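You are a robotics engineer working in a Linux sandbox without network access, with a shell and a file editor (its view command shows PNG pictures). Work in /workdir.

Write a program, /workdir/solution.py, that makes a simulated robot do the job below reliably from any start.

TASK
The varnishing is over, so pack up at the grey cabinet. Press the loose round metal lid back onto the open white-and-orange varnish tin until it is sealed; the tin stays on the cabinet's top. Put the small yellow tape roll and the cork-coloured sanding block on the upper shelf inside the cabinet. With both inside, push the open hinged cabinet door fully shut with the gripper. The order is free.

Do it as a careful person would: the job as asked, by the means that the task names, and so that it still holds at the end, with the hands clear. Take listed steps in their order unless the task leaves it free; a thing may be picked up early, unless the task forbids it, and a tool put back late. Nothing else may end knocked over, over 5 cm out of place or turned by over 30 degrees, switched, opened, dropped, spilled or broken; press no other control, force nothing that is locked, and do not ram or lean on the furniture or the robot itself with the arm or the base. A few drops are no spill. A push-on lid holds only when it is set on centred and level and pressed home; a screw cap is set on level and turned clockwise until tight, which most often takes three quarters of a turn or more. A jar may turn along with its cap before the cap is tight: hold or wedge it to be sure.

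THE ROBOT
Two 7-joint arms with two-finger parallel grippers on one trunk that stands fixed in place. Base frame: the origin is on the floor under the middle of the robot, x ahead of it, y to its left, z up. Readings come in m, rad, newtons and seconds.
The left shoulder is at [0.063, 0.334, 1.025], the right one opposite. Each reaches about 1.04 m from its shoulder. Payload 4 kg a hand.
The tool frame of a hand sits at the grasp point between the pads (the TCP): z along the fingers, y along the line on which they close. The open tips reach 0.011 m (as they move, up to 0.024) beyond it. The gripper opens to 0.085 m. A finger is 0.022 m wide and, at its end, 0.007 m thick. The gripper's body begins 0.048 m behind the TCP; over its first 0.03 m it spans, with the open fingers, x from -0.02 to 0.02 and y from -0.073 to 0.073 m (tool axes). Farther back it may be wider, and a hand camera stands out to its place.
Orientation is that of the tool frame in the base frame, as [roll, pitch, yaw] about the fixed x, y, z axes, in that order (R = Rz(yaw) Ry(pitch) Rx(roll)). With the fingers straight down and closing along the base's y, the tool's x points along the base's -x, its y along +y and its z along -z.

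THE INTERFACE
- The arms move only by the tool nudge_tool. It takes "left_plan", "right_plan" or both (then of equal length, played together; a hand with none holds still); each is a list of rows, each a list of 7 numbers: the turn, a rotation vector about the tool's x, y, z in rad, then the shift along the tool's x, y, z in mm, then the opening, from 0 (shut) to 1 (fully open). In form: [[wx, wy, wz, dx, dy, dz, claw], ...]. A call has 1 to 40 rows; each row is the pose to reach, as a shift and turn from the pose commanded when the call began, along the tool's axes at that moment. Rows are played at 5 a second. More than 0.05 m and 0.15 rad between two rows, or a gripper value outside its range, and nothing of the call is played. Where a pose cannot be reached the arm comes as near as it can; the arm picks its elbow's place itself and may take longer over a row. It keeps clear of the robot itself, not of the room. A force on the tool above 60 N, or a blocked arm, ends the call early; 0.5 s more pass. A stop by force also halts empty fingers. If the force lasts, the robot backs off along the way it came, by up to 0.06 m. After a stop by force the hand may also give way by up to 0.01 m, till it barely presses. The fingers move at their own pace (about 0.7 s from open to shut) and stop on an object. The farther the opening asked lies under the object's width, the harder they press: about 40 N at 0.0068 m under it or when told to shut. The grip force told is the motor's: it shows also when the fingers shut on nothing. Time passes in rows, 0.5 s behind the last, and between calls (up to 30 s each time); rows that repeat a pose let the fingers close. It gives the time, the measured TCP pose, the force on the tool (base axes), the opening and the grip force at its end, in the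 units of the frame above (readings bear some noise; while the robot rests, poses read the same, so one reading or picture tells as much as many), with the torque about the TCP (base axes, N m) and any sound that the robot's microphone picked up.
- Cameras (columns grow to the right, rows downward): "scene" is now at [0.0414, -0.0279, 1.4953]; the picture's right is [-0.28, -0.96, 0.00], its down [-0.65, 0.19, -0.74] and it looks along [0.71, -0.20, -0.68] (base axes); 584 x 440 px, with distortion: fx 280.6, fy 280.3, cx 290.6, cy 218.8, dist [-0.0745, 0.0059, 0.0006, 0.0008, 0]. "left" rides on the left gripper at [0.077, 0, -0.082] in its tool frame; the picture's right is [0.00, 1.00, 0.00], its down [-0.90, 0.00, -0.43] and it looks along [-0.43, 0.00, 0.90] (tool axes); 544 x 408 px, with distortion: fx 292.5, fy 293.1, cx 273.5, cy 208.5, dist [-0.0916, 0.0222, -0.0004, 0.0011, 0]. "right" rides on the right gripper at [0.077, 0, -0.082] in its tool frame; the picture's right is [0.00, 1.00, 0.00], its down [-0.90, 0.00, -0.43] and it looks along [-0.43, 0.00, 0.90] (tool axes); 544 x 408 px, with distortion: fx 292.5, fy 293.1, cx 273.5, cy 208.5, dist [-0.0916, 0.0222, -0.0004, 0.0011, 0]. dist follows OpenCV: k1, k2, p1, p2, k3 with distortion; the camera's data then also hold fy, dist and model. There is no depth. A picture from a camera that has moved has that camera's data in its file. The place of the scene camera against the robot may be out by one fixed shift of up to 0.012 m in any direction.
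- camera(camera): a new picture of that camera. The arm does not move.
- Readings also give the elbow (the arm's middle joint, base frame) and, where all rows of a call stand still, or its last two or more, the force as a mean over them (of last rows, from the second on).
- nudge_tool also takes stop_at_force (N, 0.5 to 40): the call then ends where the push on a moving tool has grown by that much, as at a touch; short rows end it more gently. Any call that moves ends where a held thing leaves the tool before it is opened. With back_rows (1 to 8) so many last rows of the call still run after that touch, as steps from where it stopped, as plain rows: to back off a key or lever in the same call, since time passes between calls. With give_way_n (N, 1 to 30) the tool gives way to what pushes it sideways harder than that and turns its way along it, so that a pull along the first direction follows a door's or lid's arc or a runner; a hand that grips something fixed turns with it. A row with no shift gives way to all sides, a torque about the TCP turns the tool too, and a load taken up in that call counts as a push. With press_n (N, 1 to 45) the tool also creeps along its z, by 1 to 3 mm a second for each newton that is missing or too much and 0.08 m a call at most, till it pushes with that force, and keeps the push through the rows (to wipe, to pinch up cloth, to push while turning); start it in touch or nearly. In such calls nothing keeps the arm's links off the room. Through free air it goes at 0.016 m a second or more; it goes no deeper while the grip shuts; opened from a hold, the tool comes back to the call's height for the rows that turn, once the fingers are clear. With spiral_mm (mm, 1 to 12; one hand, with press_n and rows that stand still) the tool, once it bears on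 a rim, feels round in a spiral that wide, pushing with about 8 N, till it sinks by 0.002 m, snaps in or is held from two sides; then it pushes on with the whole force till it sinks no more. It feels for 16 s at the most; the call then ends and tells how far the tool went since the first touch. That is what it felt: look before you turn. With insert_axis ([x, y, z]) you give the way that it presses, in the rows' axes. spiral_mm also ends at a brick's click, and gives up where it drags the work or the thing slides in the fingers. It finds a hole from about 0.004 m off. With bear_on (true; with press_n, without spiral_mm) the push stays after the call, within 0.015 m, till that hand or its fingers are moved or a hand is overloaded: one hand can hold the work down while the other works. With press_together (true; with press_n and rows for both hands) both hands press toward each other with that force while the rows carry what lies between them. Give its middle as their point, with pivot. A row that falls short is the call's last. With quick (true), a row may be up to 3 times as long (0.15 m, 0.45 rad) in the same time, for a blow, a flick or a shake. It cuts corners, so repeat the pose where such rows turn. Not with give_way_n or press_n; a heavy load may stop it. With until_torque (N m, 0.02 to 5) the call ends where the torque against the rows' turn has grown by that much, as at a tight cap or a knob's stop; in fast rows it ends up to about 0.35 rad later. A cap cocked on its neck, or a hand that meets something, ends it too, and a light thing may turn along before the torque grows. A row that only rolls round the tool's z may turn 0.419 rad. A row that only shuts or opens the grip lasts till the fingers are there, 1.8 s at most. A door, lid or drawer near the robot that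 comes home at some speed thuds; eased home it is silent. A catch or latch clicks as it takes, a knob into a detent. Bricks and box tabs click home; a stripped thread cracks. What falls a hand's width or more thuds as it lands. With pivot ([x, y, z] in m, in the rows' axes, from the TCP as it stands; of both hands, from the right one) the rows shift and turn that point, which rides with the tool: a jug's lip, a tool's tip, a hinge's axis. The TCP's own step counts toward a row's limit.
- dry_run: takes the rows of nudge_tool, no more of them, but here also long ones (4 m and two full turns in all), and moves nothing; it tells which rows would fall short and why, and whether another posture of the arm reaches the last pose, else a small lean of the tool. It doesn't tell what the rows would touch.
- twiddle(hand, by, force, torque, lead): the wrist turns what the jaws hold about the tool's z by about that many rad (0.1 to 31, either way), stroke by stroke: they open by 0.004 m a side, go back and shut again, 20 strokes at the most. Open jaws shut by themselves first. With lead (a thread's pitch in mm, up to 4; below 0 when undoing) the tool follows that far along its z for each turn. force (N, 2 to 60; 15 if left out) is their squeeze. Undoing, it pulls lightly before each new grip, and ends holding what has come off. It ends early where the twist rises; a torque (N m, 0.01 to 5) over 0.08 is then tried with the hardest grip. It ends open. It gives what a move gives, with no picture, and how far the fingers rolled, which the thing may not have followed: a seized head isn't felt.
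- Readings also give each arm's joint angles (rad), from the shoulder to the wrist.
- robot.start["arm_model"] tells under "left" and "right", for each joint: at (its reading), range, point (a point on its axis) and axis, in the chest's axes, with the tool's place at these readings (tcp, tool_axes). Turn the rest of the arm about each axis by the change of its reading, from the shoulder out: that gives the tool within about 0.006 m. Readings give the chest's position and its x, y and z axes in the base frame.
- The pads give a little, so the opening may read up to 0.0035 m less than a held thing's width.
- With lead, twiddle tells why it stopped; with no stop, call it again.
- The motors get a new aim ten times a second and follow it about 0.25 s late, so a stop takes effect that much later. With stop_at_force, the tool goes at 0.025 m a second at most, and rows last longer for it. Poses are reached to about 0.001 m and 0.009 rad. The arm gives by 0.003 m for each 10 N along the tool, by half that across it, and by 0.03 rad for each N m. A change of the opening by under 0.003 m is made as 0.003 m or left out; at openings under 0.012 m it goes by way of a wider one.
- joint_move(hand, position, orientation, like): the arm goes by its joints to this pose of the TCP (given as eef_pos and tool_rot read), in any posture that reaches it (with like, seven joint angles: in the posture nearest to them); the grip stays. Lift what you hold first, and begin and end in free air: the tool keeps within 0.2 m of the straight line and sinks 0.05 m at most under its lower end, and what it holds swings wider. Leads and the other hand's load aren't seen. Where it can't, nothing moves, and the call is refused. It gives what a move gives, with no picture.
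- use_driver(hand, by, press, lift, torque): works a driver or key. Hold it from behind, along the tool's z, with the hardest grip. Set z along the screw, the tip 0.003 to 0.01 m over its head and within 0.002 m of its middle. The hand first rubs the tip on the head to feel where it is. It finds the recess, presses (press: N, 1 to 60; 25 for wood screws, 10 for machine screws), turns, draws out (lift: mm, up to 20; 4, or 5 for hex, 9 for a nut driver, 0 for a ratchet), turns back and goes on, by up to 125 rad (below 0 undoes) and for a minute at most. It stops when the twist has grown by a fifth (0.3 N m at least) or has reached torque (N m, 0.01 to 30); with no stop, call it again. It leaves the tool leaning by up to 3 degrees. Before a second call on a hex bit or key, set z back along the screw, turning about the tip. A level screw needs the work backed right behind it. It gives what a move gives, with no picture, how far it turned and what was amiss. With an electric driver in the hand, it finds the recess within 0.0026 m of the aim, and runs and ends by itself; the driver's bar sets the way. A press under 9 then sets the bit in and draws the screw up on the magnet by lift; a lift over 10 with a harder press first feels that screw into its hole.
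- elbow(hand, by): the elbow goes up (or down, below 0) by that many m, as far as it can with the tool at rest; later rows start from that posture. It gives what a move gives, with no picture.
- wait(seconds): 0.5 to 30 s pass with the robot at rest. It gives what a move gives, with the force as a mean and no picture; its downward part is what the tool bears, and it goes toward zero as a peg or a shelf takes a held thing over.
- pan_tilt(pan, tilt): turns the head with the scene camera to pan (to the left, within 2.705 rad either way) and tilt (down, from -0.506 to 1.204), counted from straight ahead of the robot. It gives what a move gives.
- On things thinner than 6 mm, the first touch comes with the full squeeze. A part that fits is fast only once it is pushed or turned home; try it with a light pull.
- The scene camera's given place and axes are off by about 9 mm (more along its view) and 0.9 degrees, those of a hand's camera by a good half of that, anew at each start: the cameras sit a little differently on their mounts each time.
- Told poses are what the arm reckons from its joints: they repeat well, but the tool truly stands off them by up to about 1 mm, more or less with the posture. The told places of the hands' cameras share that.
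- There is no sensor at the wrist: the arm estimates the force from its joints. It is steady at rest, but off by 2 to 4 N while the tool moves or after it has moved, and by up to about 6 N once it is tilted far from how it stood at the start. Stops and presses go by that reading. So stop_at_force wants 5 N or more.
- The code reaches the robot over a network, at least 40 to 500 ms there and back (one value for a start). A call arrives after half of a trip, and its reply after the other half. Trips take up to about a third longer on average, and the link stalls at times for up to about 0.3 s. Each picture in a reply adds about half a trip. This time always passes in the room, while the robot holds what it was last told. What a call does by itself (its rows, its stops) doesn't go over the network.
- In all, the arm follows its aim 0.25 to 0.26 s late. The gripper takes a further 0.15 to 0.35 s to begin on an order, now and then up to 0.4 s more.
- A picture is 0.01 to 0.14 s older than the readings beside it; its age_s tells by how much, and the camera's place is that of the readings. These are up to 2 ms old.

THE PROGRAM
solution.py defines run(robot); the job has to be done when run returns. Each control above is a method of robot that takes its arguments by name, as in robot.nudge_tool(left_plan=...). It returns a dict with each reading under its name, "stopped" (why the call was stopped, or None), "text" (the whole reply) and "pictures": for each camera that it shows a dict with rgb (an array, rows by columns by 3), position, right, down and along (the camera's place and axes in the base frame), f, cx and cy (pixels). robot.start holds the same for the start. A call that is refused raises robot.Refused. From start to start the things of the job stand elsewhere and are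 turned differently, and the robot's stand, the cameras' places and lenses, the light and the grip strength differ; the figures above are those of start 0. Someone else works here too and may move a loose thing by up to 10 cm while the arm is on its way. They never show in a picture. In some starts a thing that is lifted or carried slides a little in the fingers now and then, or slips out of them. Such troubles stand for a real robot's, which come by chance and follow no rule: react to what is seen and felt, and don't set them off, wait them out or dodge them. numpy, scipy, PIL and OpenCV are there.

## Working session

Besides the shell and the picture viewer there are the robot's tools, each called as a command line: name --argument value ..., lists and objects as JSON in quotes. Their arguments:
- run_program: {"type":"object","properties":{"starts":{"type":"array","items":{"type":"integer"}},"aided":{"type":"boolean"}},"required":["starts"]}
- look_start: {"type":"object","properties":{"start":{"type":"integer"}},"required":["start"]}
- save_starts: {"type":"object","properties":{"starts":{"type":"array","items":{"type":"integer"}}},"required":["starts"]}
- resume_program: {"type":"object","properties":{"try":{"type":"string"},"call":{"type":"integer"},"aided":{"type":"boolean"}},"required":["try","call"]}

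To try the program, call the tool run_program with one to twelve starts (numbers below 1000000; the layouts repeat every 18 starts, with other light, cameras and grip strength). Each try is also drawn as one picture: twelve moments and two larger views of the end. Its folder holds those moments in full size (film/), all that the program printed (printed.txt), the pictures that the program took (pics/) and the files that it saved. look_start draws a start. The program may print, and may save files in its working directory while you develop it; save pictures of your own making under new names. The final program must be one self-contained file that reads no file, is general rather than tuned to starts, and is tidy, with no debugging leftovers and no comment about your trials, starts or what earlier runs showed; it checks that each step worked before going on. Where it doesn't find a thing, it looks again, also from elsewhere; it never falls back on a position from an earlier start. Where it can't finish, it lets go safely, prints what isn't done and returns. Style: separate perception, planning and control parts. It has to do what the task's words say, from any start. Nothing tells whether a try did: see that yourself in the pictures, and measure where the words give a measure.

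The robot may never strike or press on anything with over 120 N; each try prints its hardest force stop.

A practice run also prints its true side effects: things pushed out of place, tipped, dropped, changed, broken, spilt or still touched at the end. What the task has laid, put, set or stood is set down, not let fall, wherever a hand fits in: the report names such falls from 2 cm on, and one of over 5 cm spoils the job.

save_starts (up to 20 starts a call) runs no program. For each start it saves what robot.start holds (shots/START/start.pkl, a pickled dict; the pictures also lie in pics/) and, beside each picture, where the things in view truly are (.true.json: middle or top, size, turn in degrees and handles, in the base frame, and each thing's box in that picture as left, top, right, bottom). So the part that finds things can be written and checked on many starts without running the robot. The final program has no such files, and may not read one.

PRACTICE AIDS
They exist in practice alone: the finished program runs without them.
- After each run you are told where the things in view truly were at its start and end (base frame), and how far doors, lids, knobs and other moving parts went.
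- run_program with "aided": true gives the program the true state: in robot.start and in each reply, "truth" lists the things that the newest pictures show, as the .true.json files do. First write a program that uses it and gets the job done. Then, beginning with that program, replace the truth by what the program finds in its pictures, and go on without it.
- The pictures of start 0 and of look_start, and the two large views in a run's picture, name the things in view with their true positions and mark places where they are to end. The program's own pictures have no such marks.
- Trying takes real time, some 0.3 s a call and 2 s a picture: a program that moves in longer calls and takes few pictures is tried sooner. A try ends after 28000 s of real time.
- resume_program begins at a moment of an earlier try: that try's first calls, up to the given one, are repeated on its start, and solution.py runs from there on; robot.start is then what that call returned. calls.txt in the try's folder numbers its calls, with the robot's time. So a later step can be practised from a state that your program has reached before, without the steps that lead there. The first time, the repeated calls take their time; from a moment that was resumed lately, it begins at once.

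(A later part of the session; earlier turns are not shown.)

```bash
cd /workdir/dev && cat c_opts.py d_ctrl.py
```

```text
HAND_CAMERA = np.array([0.077, 0.0, -0.082])    # in the tool frame
HOVER = 0.065               # how high over a grasp the hand stops for a last look

LID_AT_EDGE = 0.027         # how far behind the front edge the lid's middle is brought, so that it overhangs
PINCH_DEPTH = 0.016         # how far the fingers reach over the lid
LID_SET_SHORT = 0.021       # how far short of the tin's middle the lid is set on, so that the lower finger passes the rim
PUSH_OPENING, PINCH_OPENING, RELEASE_OPENING, CENTRING_OPENING = 0.04, 0.04, 0.03, 0.06
LID_LOAD = [(x, 0.0, tip_reach(0) - PINCH_DEPTH + LID_RADIUS + z, 0.004) for x, z, _ in circle(0.0, 0.049, np.arange(12) * np.pi / 6)]
GRASP_PITCHES = np.radians([30, 40, 50, 60, 70, 80, 90])
DOOR_AJAR = np.radians(35)  # how far the door is swung from above, before it is pushed home from the front


def degrees(first, last, step):
    return np.radians(np.arange(first, last + step / 2, step))


def tip_pose(point, axes, opening):
    """The pose in which the lowest edge of the finger tips is at the point."""
    return Pose(point - axes @ [-FINGER_WIDTH / 2, 0.0, tip_reach(opening)], axes)


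def pointing(point, heading, pitch, distance, roll=0.0):
    axes = hand_axes(heading, pitch, roll)
    return Pose(point - axes[:, 2] * distance, axes)


def in_sight(pose, point, solids):
    """Does the hand's camera, in that pose, have a clear line to the point?"""
    camera = pose.p + pose.R @ HAND_CAMERA
    line = np.linspace(camera, point + 0.05 * unit(camera - point), 20)
    return all(solid.distance(line).min() > 0.02 for solid in solids)


def parking_options(hand):
    side = 1 if hand == "left" else -1
    return [Option(8 * abs(x - 0.12) + 8 * abs(y - 0.52) + 5 * abs(z - 1.22), [Pose(np.array([x, side * y, z]), hand_axes(heading, np.pi / 2))])
            for x in (0.12, 0.22, 0.32) for y in (0.32, 0.42, 0.52) for z in (1.12, 1.22) for heading in degrees(-180, 120, 60)]


def look_options(point, distance, heading, pitch, blinds):
    """Poses that show the point; the nearer to that distance, heading and pitch the better."""
    options = [Option(2 * abs(turn) + 3 * abs(tilt - pitch) + 12 * more, [pointing(point, heading + turn, tilt, distance + more)])
               for turn in degrees(-75, 75, 15) for tilt in degrees(15, 85, 10) for more in (0.0, 0.07, 0.15)]
    return [option for option in options if in_sight(option.poses[0], point, blinds)]


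def calibration_options(point, heading, pitch, blinds):
    """Chains of poses that show the point from near and far, at both sides of the picture, and with the hand rolled."""
    def chain(heading, pitch, near, roll):
        aside = 0.65 * near * level(heading + np.pi / 2)
        return [pointing(point, heading, pitch, near + 0.12),
                pointing(point + aside, heading, pitch, near), pointing(point - aside, heading, pitch, near),
                pointing(point, heading, pitch, near, roll), pointing(point, heading, pitch, near + 0.12, roll)]

    options = [Option(2 * abs(turn) + 4 * abs(tilt - pitch) + 20 * (near - 0.13), chain(heading + turn, tilt, near, roll))
               for turn in degrees(-45, 45, 15) for tilt in degrees(35, 65, 10) for near in (0.13, 0.19) for roll in (-1.5, 1.5)]
    return [option for option in options if all(in_sight(pose, point, blinds) for pose in option.poses)]


def grasp_width(shape):
    return 2 * shape.half[1]


def grasp_pose(place, shape, heading, pitch):
    """The pose that holds a thing across its width, as it lies at that place with its length along the heading."""
    axes, height = hand_axes(heading, pitch), shape.heights[-1]
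    past_middle = min(0.4 * height, 0.014) * np.cos(pitch) - FINGER_WIDTH / 2 * np.sin(pitch)
    return tip_pose(place + level(heading) * past_middle + UP * max(0.003, height - 0.024), axes, grasp_width(shape))


def load_balls(shape, pitch):
    """Balls in the tool frame that fill a held thing."""
    radius, pose = min(0.015, shape.heights[-1] / 2), grasp_pose(np.zeros(3), shape, 0.0, pitch)
    if shape.corner == shape.half[0]:
        middles = circle(0.0, shape.corner - radius, degrees(0, 315, 45))
    else:
        middles = np.mgrid[-1:1:5j, -1:1:3j, 0:1].reshape(3, -1).T * np.r_[shape.half - radius + 0.003, 0]
    return np.column_stack([(middles + UP * radius - pose.p) @ pose.R, np.full(len(middles), radius)])


def grasp_headings(thing):
    round_thing = thing.shape.corner == thing.shape.half[0]
    return degrees(-180, 170, 10) if round_thing else thing.yaw + np.array([0.0, np.pi])


def grasp_chain(thing, heading, pitch):
    grasp = grasp_pose(thing.place, thing.shape, heading, pitch)
    return [shifted(grasp, UP * HOVER), grasp]


def grasp_options(thing, pitches, outward, missed):
    """Grasps from above the thing; missed holds the headings and pitches of those that have failed."""
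    return [Option(0.5 * abs(wrap(heading - outward)) + abs(pitch - 0.9)
                   + sum(2 * np.exp(-(wrap(heading - h) ** 2 + (pitch - p) ** 2) / 0.1) for h, p in missed),
                   grasp_chain(thing, heading, pitch), (heading, pitch))
            for heading in grasp_headings(thing) for pitch in pitches]


def shelf_options(cabinet, shape, pitch):
    """Chains that bring a held thing in over the shelf and down onto it. The sides are filled first."""
    options = []
    for u in (0.115, 0.15, 0.21):
        for v in (-0.075, -0.10, -0.14, -0.18, -0.22, -0.26):
            for turn in degrees(-45, 45, 15):
                place = cabinet.place([u, v, SHELF_Z])
                down = grasp_pose(place, shape, cabinet.yaw + turn, pitch)
                over = shifted(down, UP * 0.045)
                outside = shifted(over, UP * 0.02 - level(cabinet.yaw + turn) * (u + 0.08) / np.cos(turn))
                options.append(Option(0.5 * abs(turn) + 4 * abs(u - 0.14) - 6 * abs(v + 0.17), [outside, over, down],
                                      (place, cabinet.yaw + turn)))
    return options


def staging_options(cabinet, shape, pitch, toward):
    """Chains that set a held thing down on the front of the top, pointing away from a shoulder at toward."""
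    options = []
    for u in (0.085, 0.125, 0.165):
        for v in np.arange(-0.28, 0.29, 0.04):
            place = cabinet.place([u, v, TOP_Z])
            for turn in degrees(-180, 165, 15):
                askew = abs((turn + np.pi / 2) % np.pi - np.pi / 2)
                down = grasp_pose(place, shape, heading_of(place - toward) + turn, pitch)
                options.append(Option(3 * askew + 8 * abs(flat_distance(place, toward) - 0.6) + 3 * u,
                                      [shifted(down, UP * HOVER), down], (place, heading_of(place - toward) + turn)))
    return [option for option in options if option.cost < 5]


def lid_push_options(cabinet, lid, obstacles):
    """Chains in which the two finger tips come down behind the lid and draw it to the front edge."""
    behind, options = np.sqrt(LID_RADIUS ** 2 - (PUSH_OPENING / 2) ** 2), []
    for turn in degrees(-60, 60, 15):
        heading = cabinet.yaw + turn
        goal = lid.place - level(heading) * (cabinet.local(lid.place)[0] - LID_AT_EDGE) / np.cos(turn)
        swept = np.linspace(lid.place, goal, 12)[1:] + UP * 0.002
        if abs(cabinet.local(goal)[1]) > HALF_WIDTH - 0.08 or any(s.distance(swept).min() < LID_RADIUS - 0.003 for s in obstacles):
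            continue
        for pitch in degrees(40, 90, 10):
            start, end = (tip_pose(point + UP * 0.001, hand_axes(heading, pitch), PUSH_OPENING)
                          for point in (lid.place + level(heading) * (behind + 0.008), goal + level(heading) * behind))
            options.append(Option(2 * abs(turn) + 3 * abs(pitch - 1.22), [shifted(start, UP * HOVER), start, end, shifted(end, UP * HOVER)], goal))
    return options


def pinch_pose(middle, heading, roll):
    """The pose in which the level hand pinches the near edge of a lid whose underside has that middle."""
    point = middle + UP * 0.0025 - level(heading) * (LID_RADIUS - PINCH_DEPTH + tip_reach(0))
    return Pose(point, hand_axes(heading, 0.0, roll))


def set_on_chain(tin, heading, roll):
    """High over the tin, just over it, down, and away."""
    down = pinch_pose(at_height(tin.place, RIM_Z + 0.0005) - level(heading) * LID_SET_SHORT, heading, roll)
    return [shifted(down, UP * 0.09 - level(heading) * 0.01), shifted(down, UP * 0.025), down, shifted(down, -level(heading) * 0.045)]


def set_on_options(cabinet, tin, roll):
    return [Option(0.3 * abs(turn), set_on_chain(tin, cabinet.yaw + turn, roll), cabinet.yaw + turn) for turn in degrees(-90, 75, 15)]


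def pinch_chain(lid, heading, roll):
    """Down in front of the lid, in over its edge, and up."""
    pinch = pinch_pose(lid.place, heading, roll)
    before = shifted(pinch, -level(heading) * 0.04)
    return [shifted(before, UP * 0.11), before, pinch, shifted(pinch, UP * 0.03), shifted(pinch, UP * 0.15)]


def pinch_options(cabinet, lid, rolls):
    return [Option(1.5 * abs(turn), pinch_chain(lid, cabinet.yaw + turn, roll), (cabinet.yaw + turn, roll))
            for turn in degrees(-30, 30, 10) for roll in rolls]


def centring_options(tin, heading, further):
    """Chains in which the two finger tips push the lid along the rim till they meet the tin."""
    contact, options = np.sqrt(TIN_RADIUS ** 2 - (CENTRING_OPENING / 2) ** 2) - 0.002 - further, []
    for turn in degrees(-30, 30, 7.5):
        axes = hand_axes(heading + turn, np.radians(15))
        end = Pose(at_height(tin.place, RIM_Z + 0.002) - level(heading + turn) * contact - axes[:, 2] * tip_reach(CENTRING_OPENING), axes)
        start = shifted(end, -level(heading + turn) * 0.06)
        options.append(Option(4 * abs(turn), [shifted(start, UP * 0.04), start, end]))
    return options


def press_chain(place, heading, pitch):
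    on_lid = tip_pose(at_height(place, RIM_Z + LID_HEIGHT), hand_axes(heading, pitch), 0.0)
    return [shifted(on_lid, UP * HOVER - level(heading) * 0.02), shifted(on_lid, UP * 0.012), on_lid]


def press_options(place, outward):
    return [Option(0.5 * abs(turn) + 1.5 * abs(pitch - 1.4), press_chain(place, outward + turn, pitch), (outward + turn, pitch))
            for turn in degrees(-60, 60, 20) for pitch in degrees(40, 90, 10)]


def against_door(cabinet, angle, along, z, axes):
    """The pose in which the shut fingers just touch the door's outer face, with their tips at height z."""
    pose, out = tip_pose(cabinet.on_door(along, 0.0, z, angle), axes, 0.0), -level(cabinet.yaw + angle)
    corners = np.array([[x, y, tip_reach(0) - back] for x in (-FINGER_WIDTH / 2, FINGER_WIDTH / 2)
                        for y in (-FINGER_THICKNESS, FINGER_THICKNESS) for back in np.arange(0.0, 0.04, 0.005)]) @ axes.T + pose.p
    depth = (cabinet.on_door(along, 0.0, z, angle) - corners[corners[:, 2] < DOOR_TOP + 0.002]) @ out
    return shifted(pose, out * depth.max())


def door_swing_options(cabinet):
    """Chains in which the shut fingers come down behind the door's top edge and swing it till it is ajar."""
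    angles, options = np.linspace(cabinet.door + 0.08, DOOR_AJAR, 9), []
    for along in (0.19, 0.24, 0.29):
        for turn in degrees(-90, 60, 15):
            for pitch in degrees(55, 85, 10):
                for share in (0.0, 0.5):
                    arc = [against_door(cabinet, angle, along, DOOR_TOP - 0.024, hand_axes(cabinet.yaw + turn + share * (angle - angles[0]), pitch))
                           for angle in angles]
                    options.append(Option(5 * (0.29 - along) + 0.5 * share + abs(pitch - 1.3),
                                          [shifted(arc[0], UP * 0.07), *arc, shifted(arc[-1], UP * 0.07)]))
    return options


def door_home_options(cabinet):
    """Chains in which the shut finger tips push the door's face from ajar to shut."""
    angles = np.linspace(cabinet.door + 0.2, 0.0, 6)
    return [Option(8 * (0.30 - along) + abs(turn) + abs(pitch - 0.35) + 3 * (0.82 - z),
                   [against_door(cabinet, angle, along, z, hand_axes(cabinet.yaw + turn, pitch)) for angle in angles])
            for along in (0.30, 0.26) for z in (0.82, 0.74) for turn in degrees(-45, 45, 15) for pitch in degrees(5, 50, 15)]


# ======================================================================================
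# Control
# ======================================================================================

class Body:
    """Drives the robot, and keeps its newest readings and the poses and openings last commanded."""

    def __init__(self, robot):
        self.robot, self.readings = robot, robot.start
        chest = np.array(robot.start["chest position"])
        self.arms = {hand: Arm(robot.start["arm_model"][hand], chest) for hand in HANDS}
        self.aim = {hand: self.pose(hand) for hand in HANDS}
        self.claw = {hand: FULL_OPENING for hand in HANDS}
        self.least_opening = {}     # for a hand that holds something: the opening under which it is empty
        self.sounds = []

    def pose(self, hand):
        return Pose(np.array(self.readings[hand + "_eef_pos"]),
                    Rotation.from_euler("xyz", self.readings[hand + "_tool_rot"]).as_matrix())

    def posture(self, hand):
        return np.array(self.readings[hand + "_joint angles"])

    def opening(self, hand):
        return self.readings[hand + "_gripper_width"]

    def heard(self, sound, since):
        """Is that sound among those that came after the first so many?"""
        return any(sound in line for line in self.sounds[since:])

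    def balls(self, hand, posture=None):
        posture = self.posture(hand) if posture is None else posture
        middles, radii = self.arms[hand].balls(posture, hand_balls(self.opening(hand)))
        return middles[0], radii

    def all_balls(self):
        return [np.concatenate(part) for part in zip(*map(self.balls, HANDS))]

    def listen(self, reply):
        self.sounds += [line for line in reply["text"].splitlines() if line.startswith("heard")]
        return reply

    def note(self, reply, hand, aim):
        """Keep a move's reply. Where the tool is not at its aim, the robot goes on from where the tool is."""
        self.readings = self.listen(reply)
        pose = self.pose(hand)
        there = np.linalg.norm(pose.p - aim.p) < 0.0025 and angle_between(pose.R, aim.R) < 0.025
        self.aim[hand] = aim if there and not reply["stopped"] else pose
        LOG(self, hand, aim)
        if self.opening(hand) < self.least_opening.get(hand, -1.0):
            del self.least_opening[hand]
            raise Slipped("it slipped out of the fingers")
        return reply["stopped"]

    def play(self, hand, poses, **options):
        """Play one row for each pose; tell why the call stopped early, if it did."""
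        start, claw = self.aim[hand], float(np.clip(self.claw[hand] / FULL_OPENING, 0, 1))
        rows = [[*Rotation.from_matrix(start.R.T @ pose.R).as_rotvec().tolist(),
                 *(1000 * start.R.T @ (pose.p - start.p)).tolist(), claw] for pose in poses]
        return self.note(self.robot.nudge_tool(**{hand + "_plan": rows}, **options), hand, poses[-1])

    def move(self, hand, *poses, speed=0.12, **options):
        """Go through the poses in straight lines; tell why the move stopped early, if it did."""
        path = [self.aim[hand]]
        for pose in poses:
            path += between(path[-1], pose, steps_needed(path[-1], pose, speed / 5, 0.11))
        for first in range(1, len(path), 40):
            if self.play(hand, path[first:first + 40], **options):
                break
        return self.readings["stopped"]

    def go(self, hand, *poses, **options):
        """Move through free air, and make sure that the tool got there."""
        self.move(hand, *poses, **options)
        if np.linalg.norm(self.pose(hand).p - poses[-1].p) > 0.006:
            raise Trouble("the hand did not get where it was sent")

    def feel(self, hand, goal, force, speed=0.02):
        """Move toward the goal till something is felt; tell how far short of it the tool stands."""
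        way = unit(goal.p - self.pose(hand).p)
        self.move(hand, goal, speed=speed, stop_at_force=force)
        return float((goal.p - self.pose(hand).p) @ way)

    def rise(self, hand, height):
        self.move(hand, shifted(self.aim[hand], UP * height))

    def press(self, hand, direction, force):
        """Press along the direction with that force."""
        self.play(hand, [self.aim[hand]] * 12, press_n=force, insert_axis=(self.aim[hand].R.T @ direction).tolist())

    def grip(self, hand, opening):
        """Drive the fingers to an opening; tell the opening at which they came to rest."""
        self.least_opening.pop(hand, None)
        if opening != self.claw[hand] or abs(self.opening(hand) - opening) > 0.004:
            self.claw[hand] = opening
            self.play(hand, [self.aim[hand]] * 3)
        return self.opening(hand)

    def travel(self, hand, route):
        """Go by the joints through the postures, in pieces that the robot accepts and that keep the tool near a straight line."""
        route = list(route)
        for _ in range(40):
            line = np.linspace(self.posture(hand), route[0], 25)
            tcp = self.arms[hand].forward(line)[2]
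            last = max(k for k in range(1, 25) if k == 1 or nearly_straight(tcp[:k + 1]))
            while not self.swing(hand, line[last]):
                last //= 2
                if last == 0:
                    raise NoWay("the robot refused the move")
            if last == 24:
                route.pop(0)
            if not route:
                return
        raise NoWay("the arm did not come to the end of its route")

    def swing(self, hand, posture):
        """Go by the joints to a posture; tell whether the robot accepted the move."""
        pose = self.arms[hand].pose(posture)
        try:
            reply = self.robot.joint_move(hand=hand, position=pose.p.tolist(), like=posture.tolist(),
                                          orientation=Rotation.from_matrix(pose.R).as_euler("xyz").tolist())
        except self.robot.Refused:
            DBG('REFUSED', posture)
            return False
        if self.note(reply, hand, pose):
            raise Trouble("the arm was stopped on its way")
        return True

    def turn_head(self, pan, tilt):
        self.readings = self.robot.pan_tilt(pan=float(pan), tilt=float(tilt))

    def picture(self, camera):
        return self.listen(self.robot.camera(camera=camera))["pictures"][camera]


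def nearly_straight(points):
    line = np.linspace(points[0], points[-1], len(points))
    return (np.linalg.norm(points - line, axis=1).max() < 0.12
            and points[:, 2].min() > min(points[0, 2], points[-1, 2]) - 0.03)
```

```bash
cd /workdir/dev && sed -n 1,330p e_job.py
```

```text
# ======================================================================================
# The job
# ======================================================================================

Held = namedtuple("Held", "name thing balls way_back")

LEEWAYS = (0.0, 0.015, 0.06)    # by how much the clutter may be taken as smaller, where the fingers feel their way


class Worker:
    """Moves about the cabinet with one hand at a time, and keeps the scene up to date by looking."""

    def __init__(self, robot):
        self.body, self.scene = Body(robot), None
        self.hand = None            # the hand at work; the other one is parked
        self.held = None            # what it has taken off the top and not yet set down
        self.camera_errors = {}

    # ---- getting about ----

    def solids(self, without=(), leeway=0.0):
        scene, cabinet = self.scene, self.scene.cabinet
        solids = furniture(cabinet) + door_solids(cabinet, cabinet.door) + [Shrunk("clutter", scene.clutter, leeway)]
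        solids += [thing_solid(name, thing) for name, thing in {**scene.on_top, **scene.on_shelf}.items()]
        if "tin" not in scene.on_top:
            solids.append(Solid("tin", cabinet.place([DEPTH / 2, 0, TOP_Z]), np.array([DEPTH / 2, HALF_WIDTH, TIN_HEIGHT]), cabinet.yaw))
        return [solid for solid in solids if solid.name not in without]

    def planner(self, hand, opening=None, without=(), more=(), leeway=0.0, other_posture=None, **details):
        body = self.body
        details.setdefault("load", self.held.balls if self.held and hand == self.hand else ())
        return Planner(body.arms[hand], body.posture(hand), body.balls(OTHER[hand], other_posture),
                       self.solids(without, leeway) + list(more), body.opening(hand) if opening is None else opening, **details)

    def plans(self, hand, options, leeways=LEEWAYS, **details):
        """The plans for the options, with the least leeway that allows any."""
        for leeway in leeways if "touch" in details else leeways[:1]:
            plans = self.planner(hand, leeway=leeway, **details).plans(options)
            if plans:
                return plans
        return []

    def reach(self, options, hand=None, **details):
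        """Bring the hand to the first pose of the best option that it can carry out; return that plan."""
        hand = hand or self.hand
        plans, failure = self.plans(hand, options, **details), NoWay("no way to reach it")
        for plan in plans[:2] + plans[2::4][:4]:
            route = self.planner(hand).route(plan.first)
            DBG('plan', len(options), len(plans), round(plan.cost, 2), plan.note, plan.first, 'route', route and len(route))
            if route is not None:
                try:
                    self.body.travel(hand, route)
                    return plan
                except NoWay as refusal:
                    failure = refusal
        raise failure

    def park(self, hand):
        self.reach(parking_options(hand), hand)

    def parked_posture(self, hand):
        """The posture that the hand has, or would have, while the other one works."""
        plans = self.plans(hand, parking_options(hand)) if hand == self.hand else []
        return plans[0].first if plans else self.body.posture(hand)

    def could(self, hand, options, **details):
        """Could the hand carry out one of the options, with the other one parked?"""
        return bool(self.plans(hand, options, other_posture=self.parked_posture(OTHER[hand]), **details))

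    def work_with(self, hand):
        if hand != self.hand:
            self.park(OTHER[hand])
            self.hand = hand

    def reach_with_either(self, options, **details):
        """As reach, but the other hand takes over where the working one finds no way."""
        try:
            return self.reach(options, **details)
        except NoWay:
            if not self.could(OTHER[self.hand], options, **details):
                raise
        self.work_with(OTHER[self.hand])
        return self.reach(options, **details)

    def outward(self, point, hand=None):
        return heading_of(point - self.body.arms[hand or self.hand].shoulder)

    # ---- looking ----

    def view(self, camera, picture=None):
        doubt = 0.035 if camera == "scene" else 0.0 if camera in self.camera_errors else 0.012
        picture = picture or self.body.picture(camera)
        return View(picture, self.camera_errors.get(camera, np.zeros(6)), self.body.all_balls(), doubt)

    def blinds(self, point):
        """The solids that may hide the point from a camera."""
        return [solid for solid in self.solids() if solid.name in ("tin", "top", "left half", "door")
                and solid.distance(point) > 0.02]

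    def face(self, point, distance, turn=0.0, pitch=0.9):
        """Hold the hand's camera so that it shows the point, and take a picture."""
        self.reach(look_options(point, distance, self.outward(point) + turn, pitch, self.blinds(point)))
        return self.view(self.hand)

    def face_door(self):
        return self.face(self.scene.cabinet.place([-0.05, -0.22, DOOR_TOP]), 0.26, pitch=0.8)

    def study(self, view, target=None):
        seen = self.scene.take_in(view, target)
        self.scene.carve(view)
        DBG('study', target, seen and (seen.place, round(seen.score, 2), round(seen.doubt, 4)), REPORT(self))
        return seen

    def find(self, name, turn=0.0, pitch=0.9):
        """Look closely at a thing on the top, and search for it if it is not where it was."""
        self.calibrate()
        for attempt, more in enumerate((0.0, 0.6, -0.6, 0.0)):
            if name not in self.scene.on_top:
                self.search(name)
            thing = self.scene.on_top[name]
            view = self.face(thing.place + UP * thing.shape.heights[-1], 0.14 + 0.04 * attempt, turn + more, pitch - 0.1 * attempt)
            if self.study(view, name):
                return self.scene.on_top[name]
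            if attempt:
                del self.scene.on_top[name]
        raise NotFound(f"the {name} was not found")

    def search(self, name):
        """Look over the whole top, from the head and then from several places of the hand."""
        self.scene.take_in(self.view("scene"), name)
        for u, v, turn in ((0.2, 0.0, 0.0), (0.2, 0.22, 0.0), (0.2, -0.22, 0.0), (0.3, -0.1, 0.7), (0.3, 0.1, -0.7)):
            if name in self.scene.on_top:
                return
            with suppress(NoWay):
                self.study(self.face(self.scene.cabinet.place([u, v, TOP_Z]), 0.26, turn), name)
        if name not in self.scene.on_top:
            raise NotFound(f"the {name} was not found on the top")

    def locate_cabinet(self):
        """Find the cabinet in the first pictures, turning the head if need be, and note what stands on it."""
        views = {camera: self.view(camera, picture) for camera, picture in self.body.readings["pictures"].items()}
        for pan in (0.0, -0.5, 0.5, None):
            cabinet, clearness = find_cabinet([views["scene"]])
            DBG('cabinet', cabinet.origin, np.degrees([cabinet.yaw, cabinet.door]), clearness)
            if clearness > 0.18:
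                break
            if pan is None:
                raise Trouble("the cabinet was not found")
            self.body.turn_head(pan, 0.8)
            views["scene"] = self.view("scene")
        closer, clearness = refine_cabinet([views[hand] for hand in HANDS], cabinet)
        self.scene = Scene(closer if clearness > 0.15 else cabinet)
        for camera in ("scene", *HANDS):
            self.scene.take_in(views[camera])
        DBG('start', REPORT(self))

    def calibrate(self):
        """Learn how the working hand's camera sits, by viewing one thing from several poses; then measure the cabinet."""
        for name, pitch in (("lid", 0.8), ("lid", 0.6), ("tape", 0.9), ("block", 0.9), ("lid", 1.1)):
            if self.hand in self.camera_errors:
                return
            if name in self.scene.wanted:
                with suppress(NoWay, NotFound):
                    self.calibrate_on(name, pitch)
        if self.hand not in self.camera_errors:
            raise Trouble("the hand's camera could not be calibrated")

    def calibrate_on(self, name, pitch):
        if name not in self.scene.on_top:
            self.search(name)
        top = UP * self.scene.on_top[name].shape.heights[-1]
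        point = self.scene.on_top[name].place + top
        plan = self.reach(calibration_options(point, self.outward(point), pitch, self.blinds(point)))
        views, shots = [], []
        for pose in plan.poses:
            if views:
                self.body.go(self.hand, pose)
            views.append(self.view(self.hand))
            seen = self.scene.spot(views[-1], name)
            if seen is not None:
                shots.append((views[-1].picture, views[-1].project(seen.place + top)[0], seen.place))
                self.scene.on_top[name] = seen
        if len(shots) < 4:
            return
        error, point, misfit = mounting_error(shots, point[2])
        DBG('calibration', len(shots), error, point, misfit)
        if misfit > 2.5:
            return
        views = [view.corrected(error) for view in views]
        if not self.camera_errors:
            views.append(self.face_door().corrected(error))
            self.measure_cabinet([views[0], *views[-2:]])
        self.camera_errors[self.hand] = error
        for view in views:
            self.study(view)

    def measure_cabinet(self, views):
        cabinet, clearness = refine_cabinet(views, self.scene.cabinet)
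        DBG('cabinet', cabinet.origin, np.degrees([cabinet.yaw, cabinet.door]), clearness)
        if clearness < 0.15:
            raise NotFound("the cabinet did not show clearly")
        self.scene.cabinet, self.scene.clutter = cabinet, Clutter(cabinet)

    # ---- holding ----

    def take(self, name, balls, least_opening, way_back):
        """Note that the hand holds a thing, which those balls fill.

        way_back tells how to put it back: the poses over its place, down there and away, and the opening that lets it go.
        """
        self.held = Held(name, self.scene.on_top.pop(name), balls, way_back)
        self.scene.wanted.discard(name)
        self.body.least_opening[self.hand] = least_opening

    def set_down(self, down, away, opening):
        """Lower the held thing till it rests, let go and draw back."""
        if self.body.feel(self.hand, shifted(down, -UP * 0.002), 6) > 0.008:
            self.body.feel(self.hand, shifted(down, -UP * 0.002), 10)
        self.body.grip(self.hand, opening)
        self.held = None
        self.body.move(self.hand, away, speed=0.06)
        self.body.grip(self.hand, FULL_OPENING)

    def empty_hand(self):
        """After a trouble, put back what is still held. What has slipped out is to be sought below the hand."""
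        if self.held is None:
            return
        name, thing, _, (over, down, away, opening) = self.held
        if self.hand in self.body.least_opening:
            self.reach([Option(0.0, [over, down])], touch=("top",))
            self.set_down(down, away, opening)
        else:
            thing, self.held = thing._replace(place=self.body.pose(self.hand).p), None
            self.body.grip(self.hand, FULL_OPENING)
        self.scene.expect(name, thing)


class Sealing:
    """Brings the lid to the front edge, pinches it, sets it on the tin, centres it and presses it home."""

    aim = "the lid pressed onto the tin"

    def __init__(self, worker):
        self.worker, self.body = worker, worker.body
        self.done = False
        self.carrier = None         # the hand that took the lid to the tin, as long as it may lie there
        self.came_along = 0.0       # the heading along which it came
        self.sounds_before = 0      # how many sounds had been heard by then
        self.centrings = 0

    def run(self):
        worker = self.worker
        if self.carrier is None:
            worker.find("tin")
            self.bring_to_edge()
            self.carry()
        self.centre_and_press()
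        self.done = True

    def bring_to_edge(self):
        """A lid is too thin to be pinched off the top, so it is slid part of the way over the edge."""
        worker, scene = self.worker, self.worker.scene
        for _ in range(5):
            lid = worker.find("lid")
            if scene.cabinet.local(lid.place)[0] < LID_AT_EDGE + 0.004:
                return
            obstacles = [thing_solid(name, thing) for name, thing in scene.on_top.items() if name != "lid"]
            options = lid_push_options(scene.cabinet, lid, obstacles)
            plan = worker.reach_with_either(options, opening=PUSH_OPENING, without=("lid",), touch=("top",))
            view = worker.view(worker.hand)
            seen = scene.spot(view, "lid")
            DBG('before push', seen and (seen.place - lid.place, seen.score), centre_of_rings(view, lid.place + UP * LID_HEIGHT))
            if flat_distance(seen.place, lid.place) < 0.005 if seen else scene.shows_lid_at(view, lid.place):
                self.push(*plan.poses)
                scene.on_top["lid"] = lid._replace(place=plan.note)
        raise Trouble("the lid did not come to the edge")

    def push(self, hover, start, end, away):
        body, hand = self.body, self.worker.hand
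        body.grip(hand, PUSH_OPENING)
        body.go(hand, shifted(start, UP * 0.03))
        height = body.feel(hand, shifted(start, -UP * 0.008), 5, speed=0.012) - 0.007
        DBG('touch', height)
        if height < 0.002:
            body.move(hand, start, end, speed=0.025, stop_at_force=15)
            body.move(hand, shifted(body.aim[hand], 0.005 * unit(start.p - end.p)))
        body.rise(hand, HOVER)
        body.grip(hand, FULL_OPENING)

    def pinch(self):
        """Take the lid by its overhanging edge; return the hand's roll and the poses that lift it."""
        worker, body, scene = self.worker, self.body, self.worker.scene
        lid, tin = scene.on_top["lid"], scene.on_top["tin"]
        pinching = dict(opening=PINCH_OPENING, without=("lid",), touch=("top",))
        setting = dict(opening=RELEASE_OPENING, without=("lid",), touch=("tin",), load=LID_LOAD)
        for hand in (worker.hand, OTHER[worker.hand]):
            rolls = [roll for roll in (np.pi / 2, -np.pi / 2) if worker.could(hand, set_on_options(scene.cabinet, tin, roll), **setting)]
            options = pinch_options(scene.cabinet, lid, rolls)
            if worker.could(hand, options, **pinching):
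                break
        else:
            raise NoWay("neither hand can bring the lid to the tin")
        worker.work_with(hand)
        worker.calibrate()
        plan = worker.reach(options, **pinching)
        seen = scene.spot(worker.view(hand), "lid")
        DBG('before pinch', seen and (seen.place - lid.place, seen.score))
        if seen is not None and flat_distance(seen.place, lid.place) > 0.005 + seen.doubt:
            scene.on_top["lid"] = seen
            raise Trouble("the lid was moved")
        _, before, pinch, *lift = plan.poses
        body.grip(hand, PINCH_OPENING)
        body.go(hand, before)
        if body.feel(hand, pinch, 8) > 0.004 or not 0.0015 < body.grip(hand, 0.0) < 0.007:
            body.grip(hand, PINCH_OPENING)
            body.move(hand, before)
            raise Trouble("the fingers missed the lid")
        return plan.note[1], before, pinch, lift

    def carry(self):
        roll, before, pinch, lift = self.pinch()
        worker, body, hand = self.worker, self.body, self.worker.hand
        worker.take("lid", LID_LOAD, 0.0015, (lift[1], pinch, before, PINCH_OPENING))
        self.carrier, self.sounds_before, self.centrings = hand, len(body.sounds), 0
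        body.go(hand, lift[0], speed=0.05)
        body.go(hand, lift[1])
        plan = self.come_over_tin(roll)
        (_, over, down, away), self.came_along = plan.poses, plan.note
```

```bash
cd /workdir/dev && sed -n 330,640p e_job.py; cat dbg.py
```

```text
        (_, over, down, away), self.came_along = plan.poses, plan.note
        body.go(hand, over)
        worker.set_down(down, away, RELEASE_OPENING)

    def come_over_tin(self, roll):
        """Bring the lid over the tin, and make sure that the tin still stands there; return the plan for setting it on."""
        worker, scene, confirmed = self.worker, self.worker.scene, False
        for _ in range(4):
            tin = scene.on_top["tin"]
            plan = worker.reach(set_on_options(scene.cabinet, tin, roll), opening=RELEASE_OPENING, touch=("tin",))
            seen = scene.spot(worker.view(worker.hand), "tin")
            DBG('before set-on', seen and (seen.place - tin.place, seen.score, seen.doubt))
            if confirmed if seen is None else flat_distance(seen.place, tin.place) < 0.006 + seen.doubt + 0.006 * confirmed:
                return plan
            confirmed = flat_distance(worker.find("tin").place, tin.place) < 0.005
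        raise Trouble("the tin did not stay in place")

    def look_at_lid(self):
        """Where the lid lies on the tin. If it is not there, both are to be sought on the top again."""
        worker, scene = self.worker, self.worker.scene
        worker.work_with(self.carrier)
        for attempt, turn in enumerate((0.0, 0.6, -0.6) if "tin" in scene.on_top else ()):
            seen = scene.spot_lid_on_tin(worker.face(at_height(scene.on_top["tin"].place, RIM_Z), 0.11 + 0.05 * attempt, turn, 0.8))
            if seen is not None:
                DBG('lid on tin', seen.place, seen.place - scene.on_top["tin"].place, seen.score)
                scene.wanted -= {"tin", "lid"}
                scene.on_top.pop("lid", None)
                return at_height(seen.place, TOP_Z)
        self.carrier = None
        scene.wanted |= {"tin", "lid"}
        raise Trouble("the lid is not on the tin")

    def centre_and_press(self):
        """Each centring may shove the tin a little, so it is done a few times at most."""
        scene = self.worker.scene
        lid = self.look_at_lid()
        while self.centrings < 5:
            if flat_distance(lid, scene.on_top["tin"].place) > 0.035:
                # The tin has been moved, with the lid on it.
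                short = 0.0 if self.centrings else LID_SET_SHORT
                scene.on_top["tin"] = scene.on_top["tin"]._replace(place=lid + short * level(self.came_along))
            tin, offset = scene.on_top["tin"], scene.on_top["tin"].place - lid
            heading = heading_of(offset) if np.linalg.norm(offset) > 0.008 else self.came_along + 0.5 * np.sin(1.6 * self.centrings)
            self.centre(tin, heading, 0.003 if self.centrings else 0.001)
            self.centrings += 1
            lid = self.look_at_lid()
            if flat_distance(lid, tin.place) < 0.007:
                scene.on_top["tin"] = tin._replace(place=lid)
                if self.press(lid):
                    return
        raise Trouble("the lid did not snap home")

    def centre(self, tin, heading, further):
        _, start, end = self.worker.reach_with_either(centring_options(tin, heading, further), opening=CENTRING_OPENING, touch=("tin",)).poses
        body, hand = self.body, self.worker.hand
        body.grip(hand, CENTRING_OPENING)
        body.go(hand, start)
        body.feel(hand, end, 10)
        body.move(hand, start, speed=0.06)
        body.grip(hand, FULL_OPENING)

    def press(self, place):
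        """Press the lid's middle ever harder; tell whether it snapped home."""
        _, over, on_lid = self.worker.reach_with_either(press_options(place, self.worker.outward(place)), opening=0.0, touch=("tin",)).poses
        body, hand = self.body, self.worker.hand
        body.grip(hand, 0.0)
        body.go(hand, over)
        if abs(body.feel(hand, shifted(on_lid, -UP * 0.008), 5, speed=0.012) - 0.008) < 0.005:
            for force in (26, 35, 43):
                body.press(hand, -UP, force)
                if body.heard("snap", self.sounds_before):
                    break
        body.rise(hand, HOVER + 0.02)
        body.grip(hand, FULL_OPENING)
        return body.heard("snap", self.sounds_before)


class Shelving:
    """Puts one thing on the upper shelf; first sets it down elsewhere on the top if no hand can take it there at once."""

    def __init__(self, worker, name):
        self.worker, self.body, self.name = worker, worker.body, name
        self.aim = f"the {name} on the upper shelf"
        self.shelf_pitches, self.missed = {}, []

    @property
    def done(self):
        return self.name in self.worker.scene.on_shelf

    def run(self):
        for _ in range(3):
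            try:
                self.worker.find(self.name, 0.5)
            except NotFound:
                if not self.seen_on_shelf(self.worker.scene.cabinet.place([0.12, HINGE_V / 2, SHELF_Z])):
                    raise
            else:
                self.fetch()
            if self.done:
                return
        raise Trouble("it could not be laid so that a hand can shelve it")

    def fetch(self):
        worker, body = self.worker, self.body
        hand, pitches, direct = self.choose_grasp()
        DBG('grasp', self.name, hand, np.degrees(pitches), direct)
        worker.work_with(hand)
        worker.calibrate()
        shape, pitch, hover, grasp = self.pick(pitches)
        self.missed = []
        worker.take(self.name, load_balls(shape, pitch), grasp_width(shape) - 0.012, (hover, grasp, hover, FULL_OPENING))
        body.rise(hand, HOVER + 0.02)
        (self.put_on_shelf if direct else self.put_on_top)(shape, pitch)

    def pitches_for_shelf(self, hand, shape):
        """The pitches at which the hand can set the thing on the shelf."""
        if hand not in self.shelf_pitches:
            self.shelf_pitches[hand] = [pitch for pitch in GRASP_PITCHES[:4] if self.worker.could(
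                hand, shelf_options(self.worker.scene.cabinet, shape, pitch),
                opening=FULL_OPENING, touch=("shelf",), load=load_balls(shape, pitch))]
        return self.shelf_pitches[hand]

    def choose_grasp(self):
        """Look at the thing from a second side; return a hand, its pitches, and whether it can go straight to the shelf."""
        worker = self.worker
        thing = worker.find(self.name, -0.5)
        ways = [(leeway, direct) for leeway in LEEWAYS for direct in (True, False)]
        if len(self.missed) < 2:
            ways[1:3] = ways[2], ways[1]
        for leeway, direct in ways:
            for hand in (worker.hand, OTHER[worker.hand]):
                pitches = self.pitches_for_shelf(hand, thing.shape) if direct else GRASP_PITCHES
                options = grasp_options(thing, pitches, worker.outward(thing.place, hand), self.missed)
                if worker.could(hand, options, leeways=(leeway,), opening=FULL_OPENING, without=(self.name,), touch=("top",)):
                    DBG('leeway', leeway)
                    return hand, pitches, direct
        raise NoWay("neither hand can take it")

    def pick(self, pitches):
        """Close the hand on the thing; return its shape, the hand's pitch, and the poses over it and on it."""
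        worker, body, hand = self.worker, self.body, self.worker.hand
        thing = worker.scene.on_top[self.name]
        options = grasp_options(thing, pitches, worker.outward(thing.place), self.missed)
        heading, pitch = worker.reach(options, without=(self.name,), touch=("top",)).note
        seen = worker.study(worker.view(hand), self.name)
        turn = np.pi if seen is None else min(wrap(grasp_headings(seen) - heading), key=abs)
        if abs(turn) > 0.15 or flat_distance(seen.place, thing.place) > 0.008 + seen.doubt + thing.doubt:
            self.missed += [(heading, pitch)] * (seen is None)
            raise Trouble("it no longer lay where it was seen")
        hover, grasp = grasp_chain(seen, heading + turn, pitch)
        body.go(hand, hover)
        width = grasp_width(seen.shape)
        if body.feel(hand, grasp, 8, speed=0.025) > 0.005 or not width - 0.008 < body.grip(hand, 0.0) < width + 0.005:
            self.missed.append((heading, pitch))
            body.grip(hand, FULL_OPENING)
            body.move(hand, hover)
            raise Trouble("the fingers missed it")
        return seen.shape, pitch, hover, grasp

    def put_on_shelf(self, shape, pitch):
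        worker, body, hand = self.worker, self.body, self.worker.hand
        plan = worker.reach(shelf_options(worker.scene.cabinet, shape, pitch), opening=FULL_OPENING, touch=("shelf",))
        outside, over, down = plan.poses
        try:
            body.go(hand, over)
            worker.set_down(down, over, FULL_OPENING)
            worker.scene.on_shelf[self.name] = Sighting(*plan.note, shape, doubt=0.02)
        finally:
            body.move(hand, outside)
        self.seen_on_shelf(plan.note[0])

    def put_on_top(self, shape, pitch):
        worker, scene = self.worker, self.worker.scene
        taker = next((hand for hand in HANDS if self.shelf_pitches.get(hand)), worker.hand)
        options = staging_options(scene.cabinet, shape, pitch, self.body.arms[taker].shoulder)
        plan = worker.reach(options, opening=FULL_OPENING, touch=("top",))
        over, down = plan.poses
        worker.set_down(down, over, FULL_OPENING)
        scene.expect(self.name, Sighting(*plan.note, shape))

    def seen_on_shelf(self, place):
        """Does the thing show on the shelf, from where the hand is or from elsewhere?"""
        worker, scene = self.worker, self.worker.scene
        for turn in (None, 0.0, 0.5, -0.5):
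            with suppress(NoWay):
                seen = scene.spot_on_shelf(worker.view(worker.hand) if turn is None else worker.face(place, 0.25, turn, 0.6), self.name)
                DBG('shelf', self.name, seen and (scene.cabinet.local(seen.place), seen.place - place, seen.score))
                if seen is not None:
                    scene.on_shelf[self.name] = seen
                    return True
        return False


class Shutting:
    """Swings the door round from above, then pushes it home from the front."""

    aim = "the door shut"

    def __init__(self, worker):
        self.worker, self.body = worker, worker.body
        self.done = False

    def run(self):
        if self.look_at_door() > DOOR_AJAR + 0.15:
            self.swing_round()
            if self.look_at_door() > DOOR_AJAR + 0.15:
                raise Trouble("the door did not swing round")
        self.push_home()
        if self.look_at_door() > 0:
            raise Trouble("the door did not stay shut")
        self.done = True

    def look_at_door(self):
        """The door's angle: as a picture shows it stand out, else as the hand has left it."""
        cabinet = self.worker.scene.cabinet
        seen = door_angle(self.worker.face_door(), cabinet)
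        DBG('door', seen and np.degrees(seen))
        cabinet.door = cabinet.door if seen is None else seen
        return cabinet.door

    def swing_round(self):
        worker, body, cabinet = self.worker, self.body, self.worker.scene.cabinet
        swept = [solid for angle in np.linspace(DOOR_AJAR, cabinet.door, 14) for solid in door_solids(cabinet, angle)]
        hover, start, *arc, _ = worker.reach_with_either(door_swing_options(cabinet), opening=0.0, more=swept, touch=("door",)).poses
        hand = worker.hand
        body.grip(hand, 0.0)
        if body.feel(hand, start, 8, speed=0.025) < 0.005 and not body.move(hand, *arc, speed=0.05):
            cabinet.door = DOOR_AJAR
        body.rise(hand, hover.p[2] - body.aim[hand].p[2])
        body.grip(hand, FULL_OPENING)

    def push_home(self):
        """Push till the catch has clicked and the fingers feel the door flush with the cabinet's front."""
        worker, body, cabinet = self.worker, self.body, self.worker.scene.cabinet
        _, *arc, shut = worker.reach_with_either(door_home_options(cabinet), opening=0.0, without=("door", "handle"),
                                                 more=door_solids(cabinet, 0.0), touch=("door",)).poses
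        hand, sounds_before = worker.hand, len(body.sounds)

        def gap():
            return (shut.p - body.pose(hand).p) @ cabinet.inward

        body.grip(hand, 0.0)
        body.move(hand, *arc, speed=0.05)
        body.feel(hand, shifted(shut, cabinet.inward * 0.008), 7)
        for force in (18, 30, 44):
            if gap() < (0.004 if body.heard("click", sounds_before) else 0.0):
                break
            body.press(hand, cabinet.inward, force)
        left_open = gap()
        DBG('door gap', left_open, body.heard("click", sounds_before))
        body.move(hand, shifted(shut, -cabinet.inward * (left_open + 0.08)))
        body.grip(hand, FULL_OPENING)
        cabinet.door = left_open / DOOR_WIDTH if left_open > 0.004 else 0.0


def pursue(worker, task, hand, troubles):
    """Try a task a few times, beginning with that hand."""
    for attempt in range(4):
        try:
            DBG('=====', task.aim, hand, attempt)
            worker.empty_hand()
            worker.work_with(worker.hand if attempt and worker.hand else hand)
            return task.run()
        except troubles as trouble:
            DBG('TROUBLE', traceback.format_exc())
            DUMP(worker)
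            print(f"To get {task.aim}: {trouble}.")
            if isinstance(trouble, (NoWay, NotFound)):
                return None


def run(robot):
    worker, troubles = Worker(robot), (Trouble, robot.Refused)
    shelving, shutting = [Shelving(worker, "tape"), Shelving(worker, "block")], Shutting(worker)
    tasks = [*shelving, shutting, Sealing(worker)]
    try:
        worker.locate_cabinet()
    except troubles as trouble:
        print(f"Nothing is done: {trouble}.")
        return
    for hand in ("right", "left", "right"):
        for task in tasks:
            if not task.done and (task is not shutting or all(each.done for each in shelving)):
                pursue(worker, task, hand, troubles)
    with suppress(*troubles):
        worker.empty_hand()
        worker.park(worker.hand or "right")
    DUMP(worker, 'end')
    DBG('END', [task.done for task in tasks], worker.body.readings['clock'])
    for task in tasks:
        print(f"{'Done' if task.done else 'Not done'}: {task.aim}.")


import pickle, time, traceback
np.set_printoptions(precision=4, suppress=True, linewidth=200)
_LOGF=[]
def DBG(*a):
    if not _LOGF: _LOGF.append(open('log.txt','w'))
    print(*a,file=_LOGF[0],flush=True)
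def LOG(b,h,aim):
    p=b.pose(h); r=b.readings
    extra=[l for l in r['text'].split('\n') if not l.startswith(('left_','right_','chest','head','clock','left joints','right joints','truth','stops so far'))]
    import sys
    f=sys._getframe(2); names=[]
    while f and len(names)<5: names.append(f.f_code.co_name); f=f.f_back
    DBG('   .',h[0],r['clock'],'<'.join(n for n in names if n not in('play','move','travel'))[:28],p.p,'err',np.round((p.p-aim.p)*1000,1),round(angle_between(p.R,aim.R),3),'F',r[h+'_contact_force'],'w',r[h+'_gripper_width'],r[h+'_gripper_force'],' | '.join(extra).replace("the commanded pose now lies on the row's line, as far along as the tool got",'').replace('the force on the tool changed by as much as was asked','force')[:300])
def REPORT(w):
    return ' '.join('%s(%.3f %.3f %.0f s%.2f d%.0f)'%(n,*t.place[:2],np.degrees(t.yaw),t.score,t.doubt*1000) for n,t in w.scene.on_top.items())
_SN={}
def SNAP(w,name,*views):
    c=w.scene.cabinet
    _SN[name]=[(v.picture,v.robot_balls,dict(w.camera_errors),(*c.origin[:2],c.yaw,c.door)) for v in views]; pickle.dump(_SN,open('snaps.pkl','wb'))
_DN=[0]
def DUMP(w,why=''):
    s=w.scene
    if s is None: return
    c=s.cabinet; _DN[0]+=1
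    T=lambda d:{n:(t.place,t.yaw,tuple(t.shape),t.score,t.doubt) for n,t in d.items()}
    pickle.dump(dict(cab=(*c.origin[:2],c.yaw,c.door),shown=s.clutter.shown.astype('f4'),marked=s.clutter.marked.astype('f4'),on_top=T(s.on_top),on_shelf=T(s.on_shelf),wanted=s.wanted,hand=w.hand,errors=w.camera_errors,
        readings={k:v for k,v in w.body.readings.items() if k not in('pictures','truth')},model=w.body.robot.start['arm_model'],claw=w.body.claw),open('dump%d.pkl'%_DN[0],'wb'))
    DBG('DUMP',_DN[0],why)
```

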